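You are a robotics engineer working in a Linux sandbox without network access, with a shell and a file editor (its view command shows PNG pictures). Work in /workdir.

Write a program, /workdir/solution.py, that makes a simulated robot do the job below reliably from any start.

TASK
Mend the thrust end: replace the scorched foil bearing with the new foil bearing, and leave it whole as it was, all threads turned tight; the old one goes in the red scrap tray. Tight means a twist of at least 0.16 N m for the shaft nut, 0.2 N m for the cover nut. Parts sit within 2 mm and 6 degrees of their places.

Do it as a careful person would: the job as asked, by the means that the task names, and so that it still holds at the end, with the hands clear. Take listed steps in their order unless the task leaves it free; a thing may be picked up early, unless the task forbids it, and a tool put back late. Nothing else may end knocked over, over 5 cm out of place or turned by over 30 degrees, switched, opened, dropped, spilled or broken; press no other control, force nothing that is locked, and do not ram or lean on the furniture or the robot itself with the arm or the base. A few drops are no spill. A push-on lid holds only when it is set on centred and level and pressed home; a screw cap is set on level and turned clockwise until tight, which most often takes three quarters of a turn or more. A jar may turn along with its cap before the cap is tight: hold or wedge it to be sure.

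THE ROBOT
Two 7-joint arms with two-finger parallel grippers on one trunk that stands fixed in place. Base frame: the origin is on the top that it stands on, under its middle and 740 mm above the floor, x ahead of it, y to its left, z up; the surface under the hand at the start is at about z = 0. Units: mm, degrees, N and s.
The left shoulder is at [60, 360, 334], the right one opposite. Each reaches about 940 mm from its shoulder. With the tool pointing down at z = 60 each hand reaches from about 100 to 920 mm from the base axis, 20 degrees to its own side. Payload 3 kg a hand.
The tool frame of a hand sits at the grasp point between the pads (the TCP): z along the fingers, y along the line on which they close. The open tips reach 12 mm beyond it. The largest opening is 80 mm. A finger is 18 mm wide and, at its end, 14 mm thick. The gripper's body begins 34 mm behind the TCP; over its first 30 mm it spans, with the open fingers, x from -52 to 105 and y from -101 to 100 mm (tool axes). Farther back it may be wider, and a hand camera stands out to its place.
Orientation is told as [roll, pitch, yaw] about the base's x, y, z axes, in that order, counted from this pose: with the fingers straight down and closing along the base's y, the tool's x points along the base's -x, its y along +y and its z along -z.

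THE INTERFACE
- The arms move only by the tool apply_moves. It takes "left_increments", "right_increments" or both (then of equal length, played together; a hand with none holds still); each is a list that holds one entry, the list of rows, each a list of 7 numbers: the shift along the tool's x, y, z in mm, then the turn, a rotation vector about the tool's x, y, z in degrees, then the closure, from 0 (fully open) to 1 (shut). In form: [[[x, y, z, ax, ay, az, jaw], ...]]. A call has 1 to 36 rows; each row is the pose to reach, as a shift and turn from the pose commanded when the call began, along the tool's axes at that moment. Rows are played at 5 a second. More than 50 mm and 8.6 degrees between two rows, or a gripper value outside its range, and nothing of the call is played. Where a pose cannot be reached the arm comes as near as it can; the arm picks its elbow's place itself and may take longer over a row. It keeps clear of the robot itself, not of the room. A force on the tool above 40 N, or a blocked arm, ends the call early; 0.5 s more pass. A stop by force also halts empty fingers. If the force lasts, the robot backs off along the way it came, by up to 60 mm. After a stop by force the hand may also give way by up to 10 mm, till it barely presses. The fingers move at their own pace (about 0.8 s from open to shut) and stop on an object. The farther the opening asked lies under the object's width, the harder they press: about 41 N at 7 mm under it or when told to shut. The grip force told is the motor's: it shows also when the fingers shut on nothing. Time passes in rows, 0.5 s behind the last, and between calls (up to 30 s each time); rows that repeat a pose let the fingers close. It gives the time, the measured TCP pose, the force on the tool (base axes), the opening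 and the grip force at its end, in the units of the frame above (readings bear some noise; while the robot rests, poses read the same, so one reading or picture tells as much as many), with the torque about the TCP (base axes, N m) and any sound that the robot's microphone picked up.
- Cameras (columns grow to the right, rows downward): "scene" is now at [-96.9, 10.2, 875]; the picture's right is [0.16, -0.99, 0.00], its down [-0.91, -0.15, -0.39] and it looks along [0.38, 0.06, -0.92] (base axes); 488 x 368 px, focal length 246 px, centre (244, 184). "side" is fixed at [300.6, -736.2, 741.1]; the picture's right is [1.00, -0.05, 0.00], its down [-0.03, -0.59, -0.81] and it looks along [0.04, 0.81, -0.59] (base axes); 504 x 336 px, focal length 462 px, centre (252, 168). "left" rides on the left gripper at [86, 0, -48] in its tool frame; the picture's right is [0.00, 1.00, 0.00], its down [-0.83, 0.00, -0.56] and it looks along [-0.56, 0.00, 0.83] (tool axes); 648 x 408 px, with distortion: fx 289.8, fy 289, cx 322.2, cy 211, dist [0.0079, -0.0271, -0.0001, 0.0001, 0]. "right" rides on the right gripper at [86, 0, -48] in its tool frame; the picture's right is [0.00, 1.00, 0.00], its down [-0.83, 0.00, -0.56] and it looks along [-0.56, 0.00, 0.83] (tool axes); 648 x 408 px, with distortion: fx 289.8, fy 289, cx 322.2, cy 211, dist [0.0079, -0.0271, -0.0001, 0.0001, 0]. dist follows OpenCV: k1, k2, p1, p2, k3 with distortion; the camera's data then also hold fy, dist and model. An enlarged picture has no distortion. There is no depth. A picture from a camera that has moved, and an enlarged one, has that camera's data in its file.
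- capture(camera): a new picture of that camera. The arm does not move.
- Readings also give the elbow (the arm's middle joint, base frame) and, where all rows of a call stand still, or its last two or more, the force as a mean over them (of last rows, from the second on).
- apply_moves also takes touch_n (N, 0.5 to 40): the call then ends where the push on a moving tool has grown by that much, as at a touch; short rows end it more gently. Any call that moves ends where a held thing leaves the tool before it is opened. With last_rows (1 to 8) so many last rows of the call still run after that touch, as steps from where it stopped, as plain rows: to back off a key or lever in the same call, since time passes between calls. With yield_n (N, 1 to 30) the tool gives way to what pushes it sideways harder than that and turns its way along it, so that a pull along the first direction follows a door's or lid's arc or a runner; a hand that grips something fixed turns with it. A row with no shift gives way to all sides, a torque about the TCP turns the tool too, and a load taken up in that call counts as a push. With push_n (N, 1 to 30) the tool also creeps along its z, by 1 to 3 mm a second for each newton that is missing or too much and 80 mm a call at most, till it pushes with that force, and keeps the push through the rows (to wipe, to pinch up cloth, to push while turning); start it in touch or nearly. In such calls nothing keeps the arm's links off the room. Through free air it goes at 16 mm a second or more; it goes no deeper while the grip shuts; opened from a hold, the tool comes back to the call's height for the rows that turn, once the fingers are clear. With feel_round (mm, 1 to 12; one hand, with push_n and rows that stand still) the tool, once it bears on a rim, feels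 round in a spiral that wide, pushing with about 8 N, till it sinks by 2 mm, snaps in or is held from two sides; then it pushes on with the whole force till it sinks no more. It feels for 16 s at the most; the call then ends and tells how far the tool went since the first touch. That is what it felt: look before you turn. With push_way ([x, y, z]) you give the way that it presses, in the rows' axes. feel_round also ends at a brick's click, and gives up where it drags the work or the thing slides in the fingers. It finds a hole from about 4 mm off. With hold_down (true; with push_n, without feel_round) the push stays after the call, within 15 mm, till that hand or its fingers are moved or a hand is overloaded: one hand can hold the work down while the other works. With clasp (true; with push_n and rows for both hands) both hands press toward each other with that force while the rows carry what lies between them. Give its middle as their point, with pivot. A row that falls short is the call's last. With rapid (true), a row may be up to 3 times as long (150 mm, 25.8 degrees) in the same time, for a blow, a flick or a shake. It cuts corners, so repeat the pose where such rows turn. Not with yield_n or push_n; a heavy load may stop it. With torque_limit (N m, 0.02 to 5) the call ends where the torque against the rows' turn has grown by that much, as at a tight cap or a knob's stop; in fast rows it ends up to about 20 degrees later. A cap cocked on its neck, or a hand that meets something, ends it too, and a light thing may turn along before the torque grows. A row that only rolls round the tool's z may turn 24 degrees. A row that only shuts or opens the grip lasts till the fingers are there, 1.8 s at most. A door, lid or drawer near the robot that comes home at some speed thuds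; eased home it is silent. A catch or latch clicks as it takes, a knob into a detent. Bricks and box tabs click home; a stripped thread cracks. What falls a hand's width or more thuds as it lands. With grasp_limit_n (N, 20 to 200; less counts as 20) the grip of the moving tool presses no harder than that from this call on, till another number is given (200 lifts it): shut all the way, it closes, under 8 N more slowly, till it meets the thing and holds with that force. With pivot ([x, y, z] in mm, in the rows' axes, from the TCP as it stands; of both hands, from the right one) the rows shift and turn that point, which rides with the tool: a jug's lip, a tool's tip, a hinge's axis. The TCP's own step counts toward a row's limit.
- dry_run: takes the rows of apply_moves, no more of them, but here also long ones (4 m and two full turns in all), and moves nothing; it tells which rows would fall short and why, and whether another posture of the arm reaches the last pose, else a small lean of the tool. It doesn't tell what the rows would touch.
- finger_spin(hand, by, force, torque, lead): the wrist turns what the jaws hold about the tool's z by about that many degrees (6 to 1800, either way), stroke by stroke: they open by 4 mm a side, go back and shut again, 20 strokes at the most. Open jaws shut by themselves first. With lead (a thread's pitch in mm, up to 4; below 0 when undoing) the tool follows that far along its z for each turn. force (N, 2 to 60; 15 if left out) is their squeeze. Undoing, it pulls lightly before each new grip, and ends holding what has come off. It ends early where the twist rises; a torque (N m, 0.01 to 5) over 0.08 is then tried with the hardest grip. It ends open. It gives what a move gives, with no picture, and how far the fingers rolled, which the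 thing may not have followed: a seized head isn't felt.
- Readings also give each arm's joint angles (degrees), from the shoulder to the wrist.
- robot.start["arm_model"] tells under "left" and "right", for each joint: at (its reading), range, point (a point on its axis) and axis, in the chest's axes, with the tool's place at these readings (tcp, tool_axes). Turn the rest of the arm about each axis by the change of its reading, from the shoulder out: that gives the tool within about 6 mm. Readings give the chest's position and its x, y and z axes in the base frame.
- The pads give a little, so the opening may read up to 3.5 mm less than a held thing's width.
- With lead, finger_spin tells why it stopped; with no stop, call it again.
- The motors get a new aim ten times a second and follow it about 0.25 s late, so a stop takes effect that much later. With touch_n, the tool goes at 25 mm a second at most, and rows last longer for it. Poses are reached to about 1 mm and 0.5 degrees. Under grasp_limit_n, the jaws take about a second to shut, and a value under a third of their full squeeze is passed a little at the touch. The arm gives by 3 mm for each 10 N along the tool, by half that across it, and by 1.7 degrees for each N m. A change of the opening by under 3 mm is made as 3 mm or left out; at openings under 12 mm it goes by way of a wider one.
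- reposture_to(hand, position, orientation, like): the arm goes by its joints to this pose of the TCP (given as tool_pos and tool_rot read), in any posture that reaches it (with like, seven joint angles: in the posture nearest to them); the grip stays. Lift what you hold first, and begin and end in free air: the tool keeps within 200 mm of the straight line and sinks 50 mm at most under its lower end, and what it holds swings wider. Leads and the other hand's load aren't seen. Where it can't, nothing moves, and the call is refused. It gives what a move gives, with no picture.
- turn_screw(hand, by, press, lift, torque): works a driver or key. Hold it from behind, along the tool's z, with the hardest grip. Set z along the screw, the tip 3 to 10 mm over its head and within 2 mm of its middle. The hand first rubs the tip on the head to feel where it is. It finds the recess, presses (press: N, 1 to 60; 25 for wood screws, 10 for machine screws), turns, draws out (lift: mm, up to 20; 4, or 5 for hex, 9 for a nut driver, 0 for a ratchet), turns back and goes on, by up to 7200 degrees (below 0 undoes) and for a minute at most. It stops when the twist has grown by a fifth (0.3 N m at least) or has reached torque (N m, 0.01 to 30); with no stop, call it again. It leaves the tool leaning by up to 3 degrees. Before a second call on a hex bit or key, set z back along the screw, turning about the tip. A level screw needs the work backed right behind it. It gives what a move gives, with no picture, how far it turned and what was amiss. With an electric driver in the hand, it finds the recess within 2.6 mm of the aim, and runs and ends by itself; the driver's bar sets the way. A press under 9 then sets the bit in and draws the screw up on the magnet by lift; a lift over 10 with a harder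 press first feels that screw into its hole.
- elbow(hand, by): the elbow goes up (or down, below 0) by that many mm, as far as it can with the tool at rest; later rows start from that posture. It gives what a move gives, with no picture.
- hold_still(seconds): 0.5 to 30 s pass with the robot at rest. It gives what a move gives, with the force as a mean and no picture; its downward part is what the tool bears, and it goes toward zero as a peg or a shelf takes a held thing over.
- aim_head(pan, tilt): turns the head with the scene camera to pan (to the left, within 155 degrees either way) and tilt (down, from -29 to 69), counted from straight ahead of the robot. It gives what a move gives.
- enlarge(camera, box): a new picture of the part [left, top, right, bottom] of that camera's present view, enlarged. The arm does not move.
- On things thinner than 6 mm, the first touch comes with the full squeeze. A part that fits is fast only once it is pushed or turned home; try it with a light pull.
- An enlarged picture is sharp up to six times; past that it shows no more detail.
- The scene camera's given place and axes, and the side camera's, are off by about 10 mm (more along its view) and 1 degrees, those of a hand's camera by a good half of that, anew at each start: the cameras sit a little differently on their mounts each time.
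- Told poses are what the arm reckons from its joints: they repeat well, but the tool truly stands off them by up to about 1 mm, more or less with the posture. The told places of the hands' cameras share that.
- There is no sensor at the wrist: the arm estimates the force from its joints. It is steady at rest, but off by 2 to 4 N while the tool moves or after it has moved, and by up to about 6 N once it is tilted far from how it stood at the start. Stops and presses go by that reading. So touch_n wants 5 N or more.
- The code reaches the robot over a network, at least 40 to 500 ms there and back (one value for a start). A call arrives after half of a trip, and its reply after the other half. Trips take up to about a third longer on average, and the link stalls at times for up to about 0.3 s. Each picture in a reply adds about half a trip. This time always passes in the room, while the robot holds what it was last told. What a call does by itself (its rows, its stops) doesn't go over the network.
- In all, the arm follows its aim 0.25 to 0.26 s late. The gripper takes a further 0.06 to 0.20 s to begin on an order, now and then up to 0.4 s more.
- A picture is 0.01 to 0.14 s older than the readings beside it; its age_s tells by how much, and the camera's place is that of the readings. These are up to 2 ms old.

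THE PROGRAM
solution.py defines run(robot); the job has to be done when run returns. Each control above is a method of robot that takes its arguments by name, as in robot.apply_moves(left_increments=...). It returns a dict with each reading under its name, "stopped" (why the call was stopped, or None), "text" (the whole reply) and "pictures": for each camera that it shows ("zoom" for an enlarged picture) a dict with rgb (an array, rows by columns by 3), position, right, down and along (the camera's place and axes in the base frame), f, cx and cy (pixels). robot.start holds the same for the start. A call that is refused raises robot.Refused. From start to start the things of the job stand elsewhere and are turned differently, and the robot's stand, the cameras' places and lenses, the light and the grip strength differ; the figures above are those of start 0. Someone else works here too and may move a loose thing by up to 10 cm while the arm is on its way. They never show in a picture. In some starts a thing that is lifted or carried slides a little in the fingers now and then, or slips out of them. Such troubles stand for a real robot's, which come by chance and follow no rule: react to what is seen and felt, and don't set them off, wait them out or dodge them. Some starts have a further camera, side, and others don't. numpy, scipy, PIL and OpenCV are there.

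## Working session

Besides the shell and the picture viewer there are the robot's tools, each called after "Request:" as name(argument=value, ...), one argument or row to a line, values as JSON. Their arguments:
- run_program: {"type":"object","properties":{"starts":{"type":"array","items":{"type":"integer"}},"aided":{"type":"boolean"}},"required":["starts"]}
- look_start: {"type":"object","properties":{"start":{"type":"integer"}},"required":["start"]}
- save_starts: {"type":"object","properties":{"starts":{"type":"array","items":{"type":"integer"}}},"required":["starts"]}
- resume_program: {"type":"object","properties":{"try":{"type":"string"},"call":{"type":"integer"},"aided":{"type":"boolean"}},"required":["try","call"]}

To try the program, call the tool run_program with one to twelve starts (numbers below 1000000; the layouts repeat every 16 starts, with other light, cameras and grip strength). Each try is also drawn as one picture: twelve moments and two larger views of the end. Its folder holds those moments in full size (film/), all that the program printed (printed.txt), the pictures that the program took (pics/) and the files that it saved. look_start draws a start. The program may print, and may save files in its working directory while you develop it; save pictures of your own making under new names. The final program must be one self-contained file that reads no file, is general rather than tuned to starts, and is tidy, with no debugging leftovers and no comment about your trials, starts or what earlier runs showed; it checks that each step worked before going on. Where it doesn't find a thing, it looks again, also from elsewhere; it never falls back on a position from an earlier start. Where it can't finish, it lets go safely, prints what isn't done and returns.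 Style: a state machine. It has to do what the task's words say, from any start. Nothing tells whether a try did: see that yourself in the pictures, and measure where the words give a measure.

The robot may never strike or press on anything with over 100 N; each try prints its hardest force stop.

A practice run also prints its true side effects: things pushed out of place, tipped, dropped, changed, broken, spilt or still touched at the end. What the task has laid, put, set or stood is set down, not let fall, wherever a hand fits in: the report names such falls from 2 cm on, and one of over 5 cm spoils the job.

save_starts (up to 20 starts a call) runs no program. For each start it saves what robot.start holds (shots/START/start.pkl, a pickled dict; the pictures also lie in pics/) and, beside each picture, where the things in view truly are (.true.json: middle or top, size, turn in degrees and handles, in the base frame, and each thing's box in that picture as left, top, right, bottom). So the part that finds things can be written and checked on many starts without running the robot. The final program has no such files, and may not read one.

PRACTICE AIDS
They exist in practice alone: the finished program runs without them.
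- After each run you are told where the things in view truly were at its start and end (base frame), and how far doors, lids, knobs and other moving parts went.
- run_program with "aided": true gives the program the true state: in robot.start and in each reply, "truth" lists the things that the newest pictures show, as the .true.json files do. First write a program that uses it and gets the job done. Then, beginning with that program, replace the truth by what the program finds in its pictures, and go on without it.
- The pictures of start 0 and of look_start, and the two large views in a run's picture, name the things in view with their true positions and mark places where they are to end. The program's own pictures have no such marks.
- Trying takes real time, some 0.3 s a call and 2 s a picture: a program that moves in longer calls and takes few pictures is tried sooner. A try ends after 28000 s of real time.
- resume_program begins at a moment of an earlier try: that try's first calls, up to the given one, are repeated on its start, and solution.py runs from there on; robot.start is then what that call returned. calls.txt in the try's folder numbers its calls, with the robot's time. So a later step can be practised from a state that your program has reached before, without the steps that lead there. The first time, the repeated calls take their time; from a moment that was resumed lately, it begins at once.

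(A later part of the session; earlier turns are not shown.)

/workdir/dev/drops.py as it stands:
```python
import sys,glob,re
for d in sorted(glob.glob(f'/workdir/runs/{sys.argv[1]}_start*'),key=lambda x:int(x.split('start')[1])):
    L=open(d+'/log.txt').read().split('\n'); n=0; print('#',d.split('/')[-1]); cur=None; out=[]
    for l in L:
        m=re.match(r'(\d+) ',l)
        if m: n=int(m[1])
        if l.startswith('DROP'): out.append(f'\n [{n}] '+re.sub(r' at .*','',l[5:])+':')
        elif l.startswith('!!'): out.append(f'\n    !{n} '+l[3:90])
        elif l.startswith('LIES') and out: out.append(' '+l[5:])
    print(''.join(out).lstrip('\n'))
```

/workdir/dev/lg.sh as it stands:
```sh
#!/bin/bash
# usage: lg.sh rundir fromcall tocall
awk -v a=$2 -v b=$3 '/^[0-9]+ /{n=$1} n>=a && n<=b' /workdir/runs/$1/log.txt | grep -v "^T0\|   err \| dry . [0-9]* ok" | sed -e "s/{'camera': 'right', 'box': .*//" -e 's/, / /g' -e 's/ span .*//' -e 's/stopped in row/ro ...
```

Request:
run_program(
  starts=[48,49,51,53,55,56,58,59,61,63],
  aided=true,
)

```text
start 48: the program ran to its end; ended at 2127 s after 1007 calls; force stops 0; side effects: none; picture: runs/027_start48/film.png
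truly, at the start (base frame, mm): new foil bearing middle [301.0, -141.0, 15.0], turned 56.0 degrees; thrust cover middle [260.0, -30.0, 110.0], turned -90.0 degrees; cover nut middle [260.0, 23.0, 135.0], turned -90.0 degrees; cover nut middle [260.0, -83.0, 135.0], turned -90.0 degrees; thrust scrap top [205.0, 213.0, 4.0], turned -76.0 degrees; leaflet middle [552.0, 11.0, 133.0], turned -92.0 degrees
truly, at the end (base frame, mm): new foil bearing middle [260.0, -30.0, 69.0], turned -156.0 degrees; thrust cover middle [260.0, -30.0, 110.0], turned 90.0 degrees; cover nut middle [260.0, 23.0, 136.0], turned -75.0 degrees; cover nut middle [260.0, -83.0, 135.0], turned 2.0 degrees; scorched foil bearing middle [190.0, 216.0, 19.0], turned 27.0 degrees; thrust scrap top [205.0, 213.0, 4.0], turned -76.0 degrees; leaflet middle [553.0, 11.0, 133.0], turned -92.0 degrees; red scrap tray middle [205.0, 213.0, 18.0], turned -76.0 degrees; size fifty lip seal middle [75.0, -230.0, 5.0], turned -79.0 degrees
fetch (left cover nut): it is not where it was
fetch (left cover nut): it is not where it was
The bearing is replaced and all threads are tight.
t 2127.1 real 2122 calls 1007

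start 49: the program ran to its end; ended at 1746 s after 779 calls; force stops 0; side effects: none; picture: runs/027_start49/film.png
truly, at the start (base frame, mm): new foil bearing middle [155.0, 93.0, 15.0], turned -50.0 degrees; thrust cover middle [310.0, 20.0, 110.0], turned -90.0 degrees; cover nut middle [310.0, 73.0, 135.0], turned -90.0 degrees; cover nut middle [310.0, -33.0, 135.0], turned -90.0 degrees; thrust scrap top [300.0, 340.0, 4.0], turned -90.0 degrees; leaflet middle [616.0, 35.0, 133.0], turned -94.0 degrees; red scrap tray middle [300.0, 340.0, 18.0], turned -90.0 degrees
truly, at the end (base frame, mm): new foil bearing middle [310.0, 20.0, 69.0], turned -146.0 degrees; thrust cover middle [310.0, 20.0, 110.0], turned -90.0 degrees; cover nut middle [310.0, 73.0, 136.0], turned 116.0 degrees; cover nut middle [310.0, -33.0, 135.0], turned -50.0 degrees; scorched foil bearing middle [301.0, 343.0, 19.0], turned -4.0 degrees; thrust scrap top [300.0, 342.0, 4.0], turned -90.0 degrees; leaflet middle [616.0, 35.0, 133.0], turned -94.0 degrees; size fifty lip seal middle [125.0, -180.0, 5.0], turned -79.0 degrees; red scrap tray middle [300.0, 342.0, 18.0], turned -90.0 degrees
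The bearing is replaced and all threads are tight.
t 1745.9 real 1769 calls 779

start 51: the program ran to its end; ended at 2552 s after 1406 calls; force stops 0; side effects: none; picture: runs/027_start51/film.png
truly, at the start (base frame, mm): new foil bearing middle [248.0, 129.0, 15.0], turned 146.0 degrees; thrust cover middle [260.0, -30.0, 110.0], turned -90.0 degrees; cover nut middle [260.0, 23.0, 135.0], turned -90.0 degrees; cover nut middle [260.0, -83.0, 135.0], turned -90.0 degrees; thrust scrap top [250.0, 290.0, 4.0], turned -90.0 degrees; leaflet middle [527.0, 80.0, 133.0], turned -105.0 degrees; red scrap tray middle [250.0, 290.0, 18.0], turned -90.0 degrees
truly, at the end (base frame, mm): new foil bearing middle [260.0, -30.0, 69.0], turned 126.0 degrees; thrust runner middle [260.0, -30.0, 94.0], turned -99.0 degrees; thrust cover middle [435.0, -109.0, 37.0], turned -6.0 degrees; shaft nut middle [260.0, -30.0, 112.0], turned 26.0 degrees; cover nut middle [330.0, 110.0, 8.0], turned -144.0 degrees; cover nut middle [570.0, -331.0, 8.0], turned 0.0 degrees; scorched foil bearing middle [251.0, 290.0, 19.0], turned -69.0 degrees; thrust scrap top [250.0, 290.0, 4.0], turned -90.0 degrees; leaflet middle [584.0, 74.0, 133.0], turned -87.0 degrees; size fifty lip seal middle [75.0, -230.0, 5.0], turned -79.0 degrees
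stow (right cover nut): out of reach
plan (runner): the held thing left the tool
stow (cover): the held thing left the tool
stow (cover): the held thing left the tool
fetch (cover): out of reach
TIME CAP
Not done: the cover is lying loose; the right cover nut is lying loose; the left cover nut is lying loose.
t 2551.7 real 2734 calls 1406

start 53: the program ran to its end; ended at 1868 s after 953 calls; force stops 0; side effects: none; picture: runs/027_start53/film.png
truly, at the start (base frame, mm): new foil bearing middle [233.0, 168.0, 15.0], turned -86.0 degrees; thrust cover middle [310.0, 20.0, 110.0], turned -90.0 degrees; cover nut middle [310.0, 73.0, 135.0], turned -90.0 degrees; cover nut middle [310.0, -33.0, 135.0], turned -90.0 degrees; thrust scrap top [300.0, 340.0, 4.0], turned -90.0 degrees; leaflet middle [520.0, -72.0, 133.0], turned -96.0 degrees; red scrap tray middle [300.0, 340.0, 18.0], turned -90.0 degrees
truly, at the end (base frame, mm): new foil bearing middle [309.0, 20.0, 69.0], turned -110.0 degrees; thrust cover middle [310.0, 20.0, 110.0], turned -90.0 degrees; cover nut middle [310.0, 73.0, 136.0], turned -100.0 degrees; cover nut middle [310.0, -33.0, 135.0], turned -73.0 degrees; scorched foil bearing middle [301.0, 341.0, 19.0], turned -1.0 degrees; thrust scrap top [300.0, 340.0, 4.0], turned -90.0 degrees; leaflet middle [581.0, -73.0, 133.0], turned -86.0 degrees; size fifty lip seal middle [125.0, -180.0, 5.0], turned -79.0 degrees; red scrap tray middle [300.0, 340.0, 18.0], turned -90.0 degrees
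search (new bearing): it is nowhere to be seen
fetch (cover): out of reach
The bearing is replaced and all threads are tight.
t 1868.2 real 1973 calls 953

start 55: the program ran to its end; ended at 1820 s after 849 calls; force stops 1, the hardest at 40 N; side effects: thrust bearing was dropped, not set down; thrust cover was dropped, not set down; picture: runs/027_start55/film.png
truly, at the start (base frame, mm): new foil bearing middle [123.0, 151.0, 15.0], turned 60.0 degrees; thrust cover middle [260.0, -30.0, 110.0], turned -90.0 degrees; cover nut middle [260.0, 23.0, 135.0], turned -90.0 degrees; cover nut middle [260.0, -83.0, 135.0], turned -90.0 degrees; thrust scrap top [250.0, 290.0, 4.0], turned -90.0 degrees; leaflet middle [494.0, -35.0, 133.0], turned -102.0 degrees; red scrap tray middle [250.0, 290.0, 18.0], turned -90.0 degrees
truly, at the end (base frame, mm): new foil bearing middle [260.0, -30.0, 69.0], turned -107.0 degrees; thrust runner middle [260.0, -30.0, 94.0], turned -103.0 degrees; thrust cover middle [228.0, -596.0, 35.0], turned -55.0 degrees; shaft nut middle [260.0, -30.0, 112.0], turned 175.0 degrees; cover nut middle [323.0, 175.0, 8.0], turned 74.0 degrees; cover nut middle [250.0, 120.0, 8.0], turned 142.0 degrees; scorched foil bearing middle [250.0, 290.0, 19.0], turned -80.0 degrees; thrust scrap top [250.0, 290.0, 4.0], turned -90.0 degrees; size forty-five shim middle [295.0, -490.0, 1.0], turned 81.0 degrees; size fifty lip seal middle [75.0, -230.0, 5.0], turned -79.0 degrees
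search (cover): it is nowhere to be seen
stow (cover): there is no free place for it
stow (cover): there is no free place for it
stow (cover): there is no free place for it
stow (cover): there is no free place for it
stow (cover): there is no free place for it
stow (cover): there is no free place for it
stow (cover): there is no free place for it
give_up (cover): there is no free place for it
Not done: the cover is in the hand; the right cover nut is lying loose; the left cover nut is lying loose.
t 1820.0 real 1897 calls 849

start 56: the program ran to its end; ended at 2081 s after 916 calls; force stops 0; side effects: none; picture: runs/027_start56/film.png
truly, at the start (base frame, mm): new foil bearing middle [255.0, -188.0, 15.0], turned 33.0 degrees; thrust cover middle [260.0, -30.0, 110.0], turned -90.0 degrees; cover nut middle [260.0, 23.0, 135.0], turned -90.0 degrees; cover nut middle [260.0, -83.0, 135.0], turned -90.0 degrees; thrust scrap top [250.0, 290.0, 4.0], turned -90.0 degrees; leaflet middle [561.0, -31.0, 133.0], turned -86.0 degrees
truly, at the end (base frame, mm): new foil bearing middle [260.0, -30.0, 69.0], turned -137.0 degrees; thrust cover middle [261.0, -30.0, 110.0], turned 90.0 degrees; cover nut middle [260.0, 23.0, 136.0], turned -112.0 degrees; cover nut middle [260.0, -83.0, 135.0], turned -39.0 degrees; scorched foil bearing middle [250.0, 293.0, 19.0], turned 0.0 degrees; thrust scrap top [250.0, 293.0, 4.0], turned -90.0 degrees; leaflet middle [561.0, -31.0, 133.0], turned -86.0 degrees; size fifty lip seal middle [75.0, -230.0, 5.0], turned -79.0 degrees; red scrap tray middle [250.0, 293.0, 18.0], turned -90.0 degrees
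fetch (cover): out of reach
fetch (left cover nut): it is not where it was
The bearing is replaced and all threads are tight.
t 2081.0 real 2067 calls 916

start 58: the program ran to its end; ended at 1467 s after 752 calls; force stops 0; side effects: thrust bearing on the floor; picture: runs/027_start58/film.png
truly, at the start (base frame, mm): new foil bearing middle [178.0, 190.0, 15.0], turned -164.0 degrees; thrust cover middle [310.0, 20.0, 110.0], turned -90.0 degrees; cover nut middle [310.0, 73.0, 135.0], turned -90.0 degrees; cover nut middle [310.0, -33.0, 135.0], turned -90.0 degrees; thrust scrap top [300.0, 340.0, 4.0], turned -90.0 degrees; leaflet middle [535.0, 120.0, 133.0], turned -94.0 degrees; red scrap tray middle [300.0, 340.0, 18.0], turned -90.0 degrees
truly, at the end (base frame, mm): 
search (new bearing): it is nowhere to be seen
search (new bearing): it is nowhere to be seen
search (new bearing): it is nowhere to be seen
search (new bearing): it is nowhere to be seen
search (new bearing): it is nowhere to be seen
search (new bearing): it is nowhere to be seen
search (new bearing): it is nowhere to be seen
Not done: the new bearing is not found; the runner is lying loose; the shaft nut is lying loose; the cover is lying loose; the right cover nut is lying loose; the left cover nut is lying loose.
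t 1467.0 real 1488 calls 752

start 59: the program ran to its end; ended at 1837 s after 864 calls; force stops 0; side effects: none; picture: runs/027_start59/film.png
truly, at the start (base frame, mm): new foil bearing middle [154.0, 126.0, 15.0], turned 170.0 degrees; thrust cover middle [310.0, 120.0, 110.0], turned -90.0 degrees; cover nut middle [310.0, 173.0, 135.0], turned -90.0 degrees; cover nut middle [310.0, 67.0, 135.0], turned -90.0 degrees; thrust scrap top [300.0, 440.0, 4.0], turned -90.0 degrees; leaflet middle [585.0, 173.0, 133.0], turned -100.0 degrees; red scrap tray middle [300.0, 440.0, 18.0], turned -90.0 degrees
truly, at the end (base frame, mm): new foil bearing middle [310.0, 120.0, 69.0], turned 34.0 degrees; thrust cover middle [309.0, 120.0, 110.0], turned -90.0 degrees; cover nut middle [410.0, -141.0, 8.0], turned 9.0 degrees; cover nut middle [454.0, 66.0, 8.0], turned 99.0 degrees; scorched foil bearing middle [298.0, 448.0, 19.0], turned -114.0 degrees; thrust scrap top [300.0, 440.0, 4.0], turned -90.0 degrees
fetch (right cover nut): it is not where it was
fetch (right cover nut): neither hand can get at it
fetch (right cover nut): neither hand can get at it
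fetch (right cover nut): neither hand can get at it
fetch (right cover nut): neither hand can get at it
fetch (right cover nut): neither hand can get at it
fetch (right cover nut): neither hand can get at it
Not done: the right cover nut is lying loose; the left cover nut is lying loose.
t 1837.4 real 1813 calls 864

start 61: the program ran to its end; ended at 1176 s after 525 calls; force stops 0; side effects: none; picture: runs/027_start61/film.png
truly, at the start (base frame, mm): new foil bearing middle [298.0, 170.0, 15.0], turned -23.0 degrees; thrust cover middle [260.0, -30.0, 110.0], turned -90.0 degrees; cover nut middle [260.0, 23.0, 135.0], turned -90.0 degrees; cover nut middle [260.0, -83.0, 135.0], turned -90.0 degrees; thrust scrap top [133.0, 194.0, 4.0], turned 42.0 degrees; leaflet middle [568.0, -164.0, 133.0], turned -80.0 degrees
truly, at the end (base frame, mm): new foil bearing middle [298.0, 170.0, 15.0], turned -23.0 degrees; thrust runner middle [260.0, -30.0, 94.0], turned -90.0 degrees; thrust cover middle [509.0, -2.0, 38.0], turned -17.0 degrees; shaft nut middle [260.0, -30.0, 112.0], turned -90.0 degrees; cover nut middle [380.0, 141.0, 8.0], turned -17.0 degrees; cover nut middle [370.0, 65.0, 8.0], turned 176.0 degrees; scorched foil bearing middle [260.0, -30.0, 69.0], turned -90.0 degrees; thrust scrap top [133.0, 194.0, 4.0], turned 42.0 degrees
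stow (right cover nut): the held thing left the tool
search (cover): it is nowhere to be seen
search (cover): it is nowhere to be seen
search (cover): it is nowhere to be seen
search (cover): it is nowhere to be seen
search (cover): it is nowhere to be seen
search (cover): it is nowhere to be seen
search (cover): it is nowhere to be seen
Not done: the scorched bearing is in its seat; the new bearing is lying loose; the cover is not found; the right cover nut is lying loose; the left cover nut is lying loose.
t 1175.4 real 1226 calls 525

start 63: the program ran to its end; ended at 1994 s after 1187 calls; force stops 0; side effects: none; picture: runs/027_start63/film.png
truly, at the start (base frame, mm): new foil bearing middle [105.0, 204.0, 15.0], turned 105.0 degrees; thrust cover middle [310.0, 20.0, 110.0], turned -90.0 degrees; cover nut middle [310.0, 73.0, 135.0], turned -90.0 degrees; cover nut middle [310.0, -33.0, 135.0], turned -90.0 degrees; thrust scrap top [300.0, 340.0, 4.0], turned -90.0 degrees; leaflet middle [604.0, -29.0, 133.0], turned -96.0 degrees; red scrap tray middle [300.0, 340.0, 18.0], turned -90.0 degrees
truly, at the end (base frame, mm): new foil bearing middle [311.0, 20.0, 69.0], turned -91.0 degrees; thrust cover middle [310.0, 20.0, 110.0], turned -90.0 degrees; cover nut middle [310.0, 73.0, 136.0], turned -91.0 degrees; cover nut middle [310.0, -33.0, 135.0], turned 50.0 degrees; scorched foil bearing middle [300.0, 340.0, 19.0], turned 0.0 degrees; thrust scrap top [300.0, 340.0, 4.0], turned -90.0 degrees; leaflet middle [607.0, -29.0, 133.0], turned -96.0 degrees; size fifty lip seal middle [125.0, -180.0, 5.0], turned -79.0 degrees; red scrap tray middle [300.0, 340.0, 18.0], turned -90.0 degrees
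stow (right cover nut): the held thing left the tool
fetch (new bearing): the views from the hand do not agree
stow (runner): the held thing left the tool
fetch (shaft nut): it is not where it was
seat (shaft nut): the held thing left the tool
The bearing is replaced and all threads are tight.
t 1993.5 real 2096 calls 1187
```

```bash
cd /workdir; python dev/drops.py 027 | grep -v "nowhere\|no free\|neither\|Not done" | cut -c1-210
```

```text
# 027_start48
 [133] cover tilted: cover(354,324,40)t0
 [311] new bearing tilted: new(323,-158,15)t0
 [403] runner tilted: runne(423,150,10)t180 runne(490,-385,15)t137 runne(536,-404,10)t0
 [673] cover plain: cover(347,274,40)t0
 [807] left cover nut plain: left(293,20,78)t0
    !829 fetch (left cover nut): it is not where it was left(293,19,78)t0 left(509,-382,8)t0
    !875 fetch (left cover nut): it is not where it was left(590,-336,8)t0 left(510,-391,8)t0
    !1004 The bearing is replaced and all threads are tight.
# 027_start49
 [139] cover plain: cover(347,-120,40)t0
 [267] new bearing tilted: new(93,139,15)t0
 [362] runner plain: runne(423,71,10)t0
 [500] cover tilted: cover(303,-264,37)t134 cover(528,-401,34)t90 cover(544,-400,40)t0
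 [685] left cover nut plain: left(333,101,18)t1
    !722 MOVED red scrap tray [300.0, 340.0, 18.0] [300.0, 342.0, 18.0] left(359,212,8)t0
    !776 The bearing is replaced and all threads are tight.
# 027_start51
    !78 stow (right cover nut): out of reach right(570,-331,7)t0
 [168] cover tilted: cover(369,-401,35)t90
 [344] new bearing tilted: new(242,142,14)t1
    !396 plan (runner): the held thing left the tool runne(322,-171,10)t0 cover(410,-350,34)t90 cover(411,-351,35)t90 cover(410,-351,35)t90 cover(410,-351,34)t90 cover(410,-351,34)t90 cover(410,-349,34)t90 cove
    !1231 stow (cover): the held thing left the tool cover(423,-364,35)t90 cover(411,-350,34)t90
    !1287 stow (cover): the held thing left the tool cover(425,-366,35)t90
    !1302 fetch (cover): out of reach cover(425,-366,34)t90 cover(410,-353,40)t0
 [1353] cover plain:
    !1361 MOVED leaflet [527.0, 80.0, 133.0] [584.0, 74.0, 133.0] cover(436,-109,37)t135
    !1403 TIME CAP
# 027_start53
 [135] cover tilted:
    !145 MOVED leaflet [520.0, -72.0, 133.0] [552.0, -70.0, 133.0] cover(423,-142,38)t134
 [312] new bearing plain:
 [419] runner plain: runne(258,57,80)t0 cover(504,-451,34)t90
    !573 fetch (cover): out of reach cover(504,-451,34)t90 cover(527,-456,40)t0
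 [621] cover plain:
    !630 MOVED leaflet [552.0, -70.0, 133.0] [581.0, -73.0, 133.0] cover(388,-246,34)t90 cover(509,-434,40)t0
 [791] left cover nut tilted: left(372,157,8)t180WRONG[390.0, 190.0, 8.0]t0 left(309,217,13)t90 left(153,149,8)t0
    !950 The bearing is replaced and all threads are tight.
# 027_start55
 [136] cover plain:
    !145 MOVED leaflet [494.0, -35.0, 133.0] [517.0, -38.0, 133.0] cover(289,-151,37)t98 new(501,-440,15)t0
 [400] new bearing plain: new(443,-263,15)t180WRONG[500.0, -440.0, 15.0]t0
    !469 MOVED leaflet [517.0, -38.0, 133.0] [564.0, -43.0, 133.0] new(516,-454,22)t65 new(500,-450,15)t0
 [540] runner tilted: runne(349,122,10)t0 cover(495,-459,34)t90 cover(536,-461,40)t0
 [681] cover tilted:
    !691 MOVED leaflet [564.0, -43.0, 133.0] [568.0, -43.0, 133.0]
# 027_start56
 [135] cover tilted: cover(387,101,40)t0 new(110,152,14)t1
 [289] new bearing plain: new(260,-30,78)t0P
 [329] runner plain: runne(406,-161,10)t0
 [461] cover tilted:
    !471 MOVED red scrap tray [250.0, 290.0, 18.0] [250.0, 292.0, 18.0] cover(234,169,37)t135 cover(500,-460,34)t90
    !553 fetch (cover): out of reach cover(500,-460,34)t90 cover(534,-468,40)t0
    !664 fetch (left cover nut): it is not where it was left(659,-455,13)t90 left(332,175,7)t0
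 [754] left cover nut plain: left(353,139,8)t180WRONG[332.0, 175.0, 8.0]t0 left(262,160,13)t90 left(223,139,8)t0
    !913 The bearing is replaced and all threads are tight.
# 027_start58
 [144] cover tilted: cover(476,-272,35)t89
 [321] new bearing plain:
# 027_start59
 [135] cover tilted: cover(259,-31,40)t0
 [310] new bearing plain: new(257,130,85)t0
 [396] runner tilted: runne(380,-29,15)t136 runne(490,-230,16)t135 runne(515,-231,10)t0
 [628] cover plain: cover(383,-56,34)t90 cover(498,-269,40)t0
    !733 fetch (right cover nut): it is not where it was right(454,67,8)t0
# 027_start61
    !79 stow (right cover nut): the held thing left the tool right(370,65,8)t180
 [184] cover plain:
    !193 MOVED leaflet [568.0, -164.0, 133.0] [658.0, -172.0, 133.0]
# 027_start63
    !79 stow (right cover nut): the held thing left the tool right(316,-4,136)t0
 [205] cover tilted: cover(371,-111,40)t0
    !414 fetch (new bearing): the views from the hand do not agree new(105,204,15)t0 new(131,140,14)t0
 [525] new bearing plain: new(228,187,22)t65 new(130,141,14)t0
 [631] runner tilted:
    !641 MOVED leaflet [604.0, -29.0, 133.0] [607.0, -29.0, 133.0] runne(485,-142,12)t164 runne(511,-420,16)t135
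    !723 stow (runner): the held thing left the tool runne(462,-410,10)t180WRONG[511.0, -421.0, 15.0]t136 runne(498,-434,15)t137 runne(537,-424,9)t0
    !849 fetch (shaft nut): it is not where it was shaft(245,217,7)t1
    !915 seat (shaft nut): the held thing left the tool shaft(253,212,8)t0
 [984] cover plain: cover(380,-103,40)t0
 [1075] left cover nut tilted: left(455,275,8)t0
    !1184 The bearing is replaced and all threads are tight.
```

```bash
cd /workdir; f() { dev/lg.sh 027_start$1 $2 $3 ${4:-200} | grep -v "enlarge\|truth\|capture" | sed 's/ F \[.*w / w /; s/right hand out of reach approached as far as the arm can//'; echo; }; n=$(grep -n "GRASP.*" runs/027_start51/log.txt | wc -l); dev/lg.sh 027_start51 480 1350 200 | grep "GRASP\|LIES" | head -8 | cut -c1-110; f 51 520 548 330 | grep -v "fit\|dry" | head -24; f 53 566 574 400 | grep -v fit
```

```text
 GRASP right [ 397.35 -407.69 39.11 -13.26 6.88 29.2 ] (18 65.5 80.0) 5.9s
LIES cover(410,-350,34)t90
 GRASP right [ 439.16 -350.16 38.82 -0.05 0.02 20. ] (18 65.5 80.0) 6.5s
LIES cover(411,-351,35)t90
 GRASP right [ 439.22 -350.67 39.36 -0.03 0.01 20. ] (18 65.5 80.0) 6.0s
LIES cover(410,-351,35)t90
 GRASP right [ 438.81 -350.74 39.64 0.04 -0.01 20. ] (18 65.5 80.0) 6.3s
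LIES cover(410,-351,34)t90
520 t=994.1 r n=2 p [439.6 -349.8 93.3] [0.1 20.0 0.0] w 80.0 g 0.2 q [-5 9 6 146 -1 45 2]
521 t=999.1 r n=22 {'touch_n': 8} p [439.1 -350.1 38.9] [0.1 20.1 0.0] w 80.0 g 0.2 q [-7 19 7 145 -3 37 4]
522 t=1000.3 r n=2 p [439.0 -350.1 38.8] [0.1 20.1 0.0] w 67.5 g 45.8 q [-7 19 7 145 -3 37 4]
523 t=1001.7 r n=4 p [439.4 -350.8 53.8] [0.1 19.9 0.0] w 67.5 g 46.1 q [-7 16 8 145 -3 39 3]
== STOW cover t 1001.7 real 1145
525 t=1003.4 r n=4 p [438.9 -350.2 84.6] [0.1 19.9 0.0] w 67.5 g 45.4 q [-7 11 8 146 -2 43 2]
527 t=1004.9 r n=3 p [438.4 -350.1 57.4] [0.1 19.9 0.0] w 67.5 g 45.9 q [-7 15 8 146 -2 39 3]
528 t=1009.0 r n=22 {'touch_n': 8} p [438.8 -350.6 38.8] [0.1 20.0 0.0] w 17 TOUCH
529 t=1010.2 r n=2 p [438.9 -350.6 38.8] [0.1 20.0 0.0] w 80.0 g 0.1 q [-7 19 7 145 -3 37 4]
530 t=1011.8 r n=5 p [438.5 -350.6 89.0] [0.1 19.9 0.0] w 80.0 g 0.1 q [-7 10 8 146 -1 44 2]
== SEARCH cover t 1011.8 real 1157
 examine [ 410.16 -350.34 34.17]
532 t=1015.8 r n=16 p [410.3 -350.3 189.8] [0.0 0.0 65.2] w 80.0 g 0.0 q [-2 -20 5 164 3 36 -66]
535 t=1020.4 r n=18 p [410.3 -350.2 189.9] [0.0 0.2 164.9] w 80.0 g 0.1 q [14 -20 -14 164 -9 36 -157]
 EXAM cover 0.48 true [ 410.51 -350.65 34.77] 90
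LIES cover(411,-351,35)t90
== FETCH cover t 1020.4 real 1175
 GRASP right [ 439.22 -350.67 39.36 -0.03 0.01 20. ] (18 65.5 80.0) 6.0s
543 t=1033.2 r n=2 p [410.2 -350.2 189.9] [0.0 0.2 164.9] w 80.0 g 0.1 q [14 -20 -14 164 -9 36 -157]
544 t=1039.5 r n=28 p [438.8 -350.4 154.5] [0.0 20.2 0.2] w 80.0 g 0.0 q [2 0 -1 146 0 55 1]
546 t=1041.2 r n=4 p [439.2 -351.8 93.5] [0.0 20.2 -0.2] w 80.0 g 0.1 q [2 9 -1 146 1 45 1]
548 t=1042.5 r n=2 p [438.8 -351.2 93.7] [0.0 20.2 -0.2] w 80.0 g 0.1 q [2 9 -1 146 1 45 1]

 GRASP right [ 467.1 -443.63 38.94 -10.74 -5.59 -29.47] (80 25.5 42) 5.6s
567 t=1105.8 r n=2 p [499.2 -449.9 189.8] [-0.2 0.0 162.1] w 41.9 g 0.1 q [-1 -4 -11 146 -1 37 -173]
568 t=1112.5 r n=30 p [467.0 -443.4 155.2] [0.1 -29.8 -10.7] w 41.9 g 0.1 q [15 -1 -28 169 -2 -18 1]
570 t=1114.3 r n=4 p [466.6 -444.0 95.2] [0.1 -29.8 -10.7] w 41.9 g 0.1 q [10 17 -26 166 -16 -32 14]
572 t=1115.6 r n=2 p [466.5 -444.1 95.3] [0.1 -29.8 -10.7] w 41.9 g 0.1 q [10 17 -26 166 -16 -32 14]
573 t=1117.4 r n=23 {'touch_n': 8} p [467.3 -445.2 84.4] [0.1 -29.8 -10.7] w 6: joint 6 at its end (1 is at the shoulder); short by 3.0 mm and 0.0 degrees)'] q [-14 18 1 165 -1 -33 -1]
!! fetch (cover): out of reach
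== RECOVER cover t 1117.4 real 1215
574 t=1118.5 r n=0 {'seconds': 0.5} p [467.3 -445.1 84.5] [0.1 -29.8 -10.7] w 41.9 g 0.0 q [-14 18 1 165 -1 -33 -1]
```

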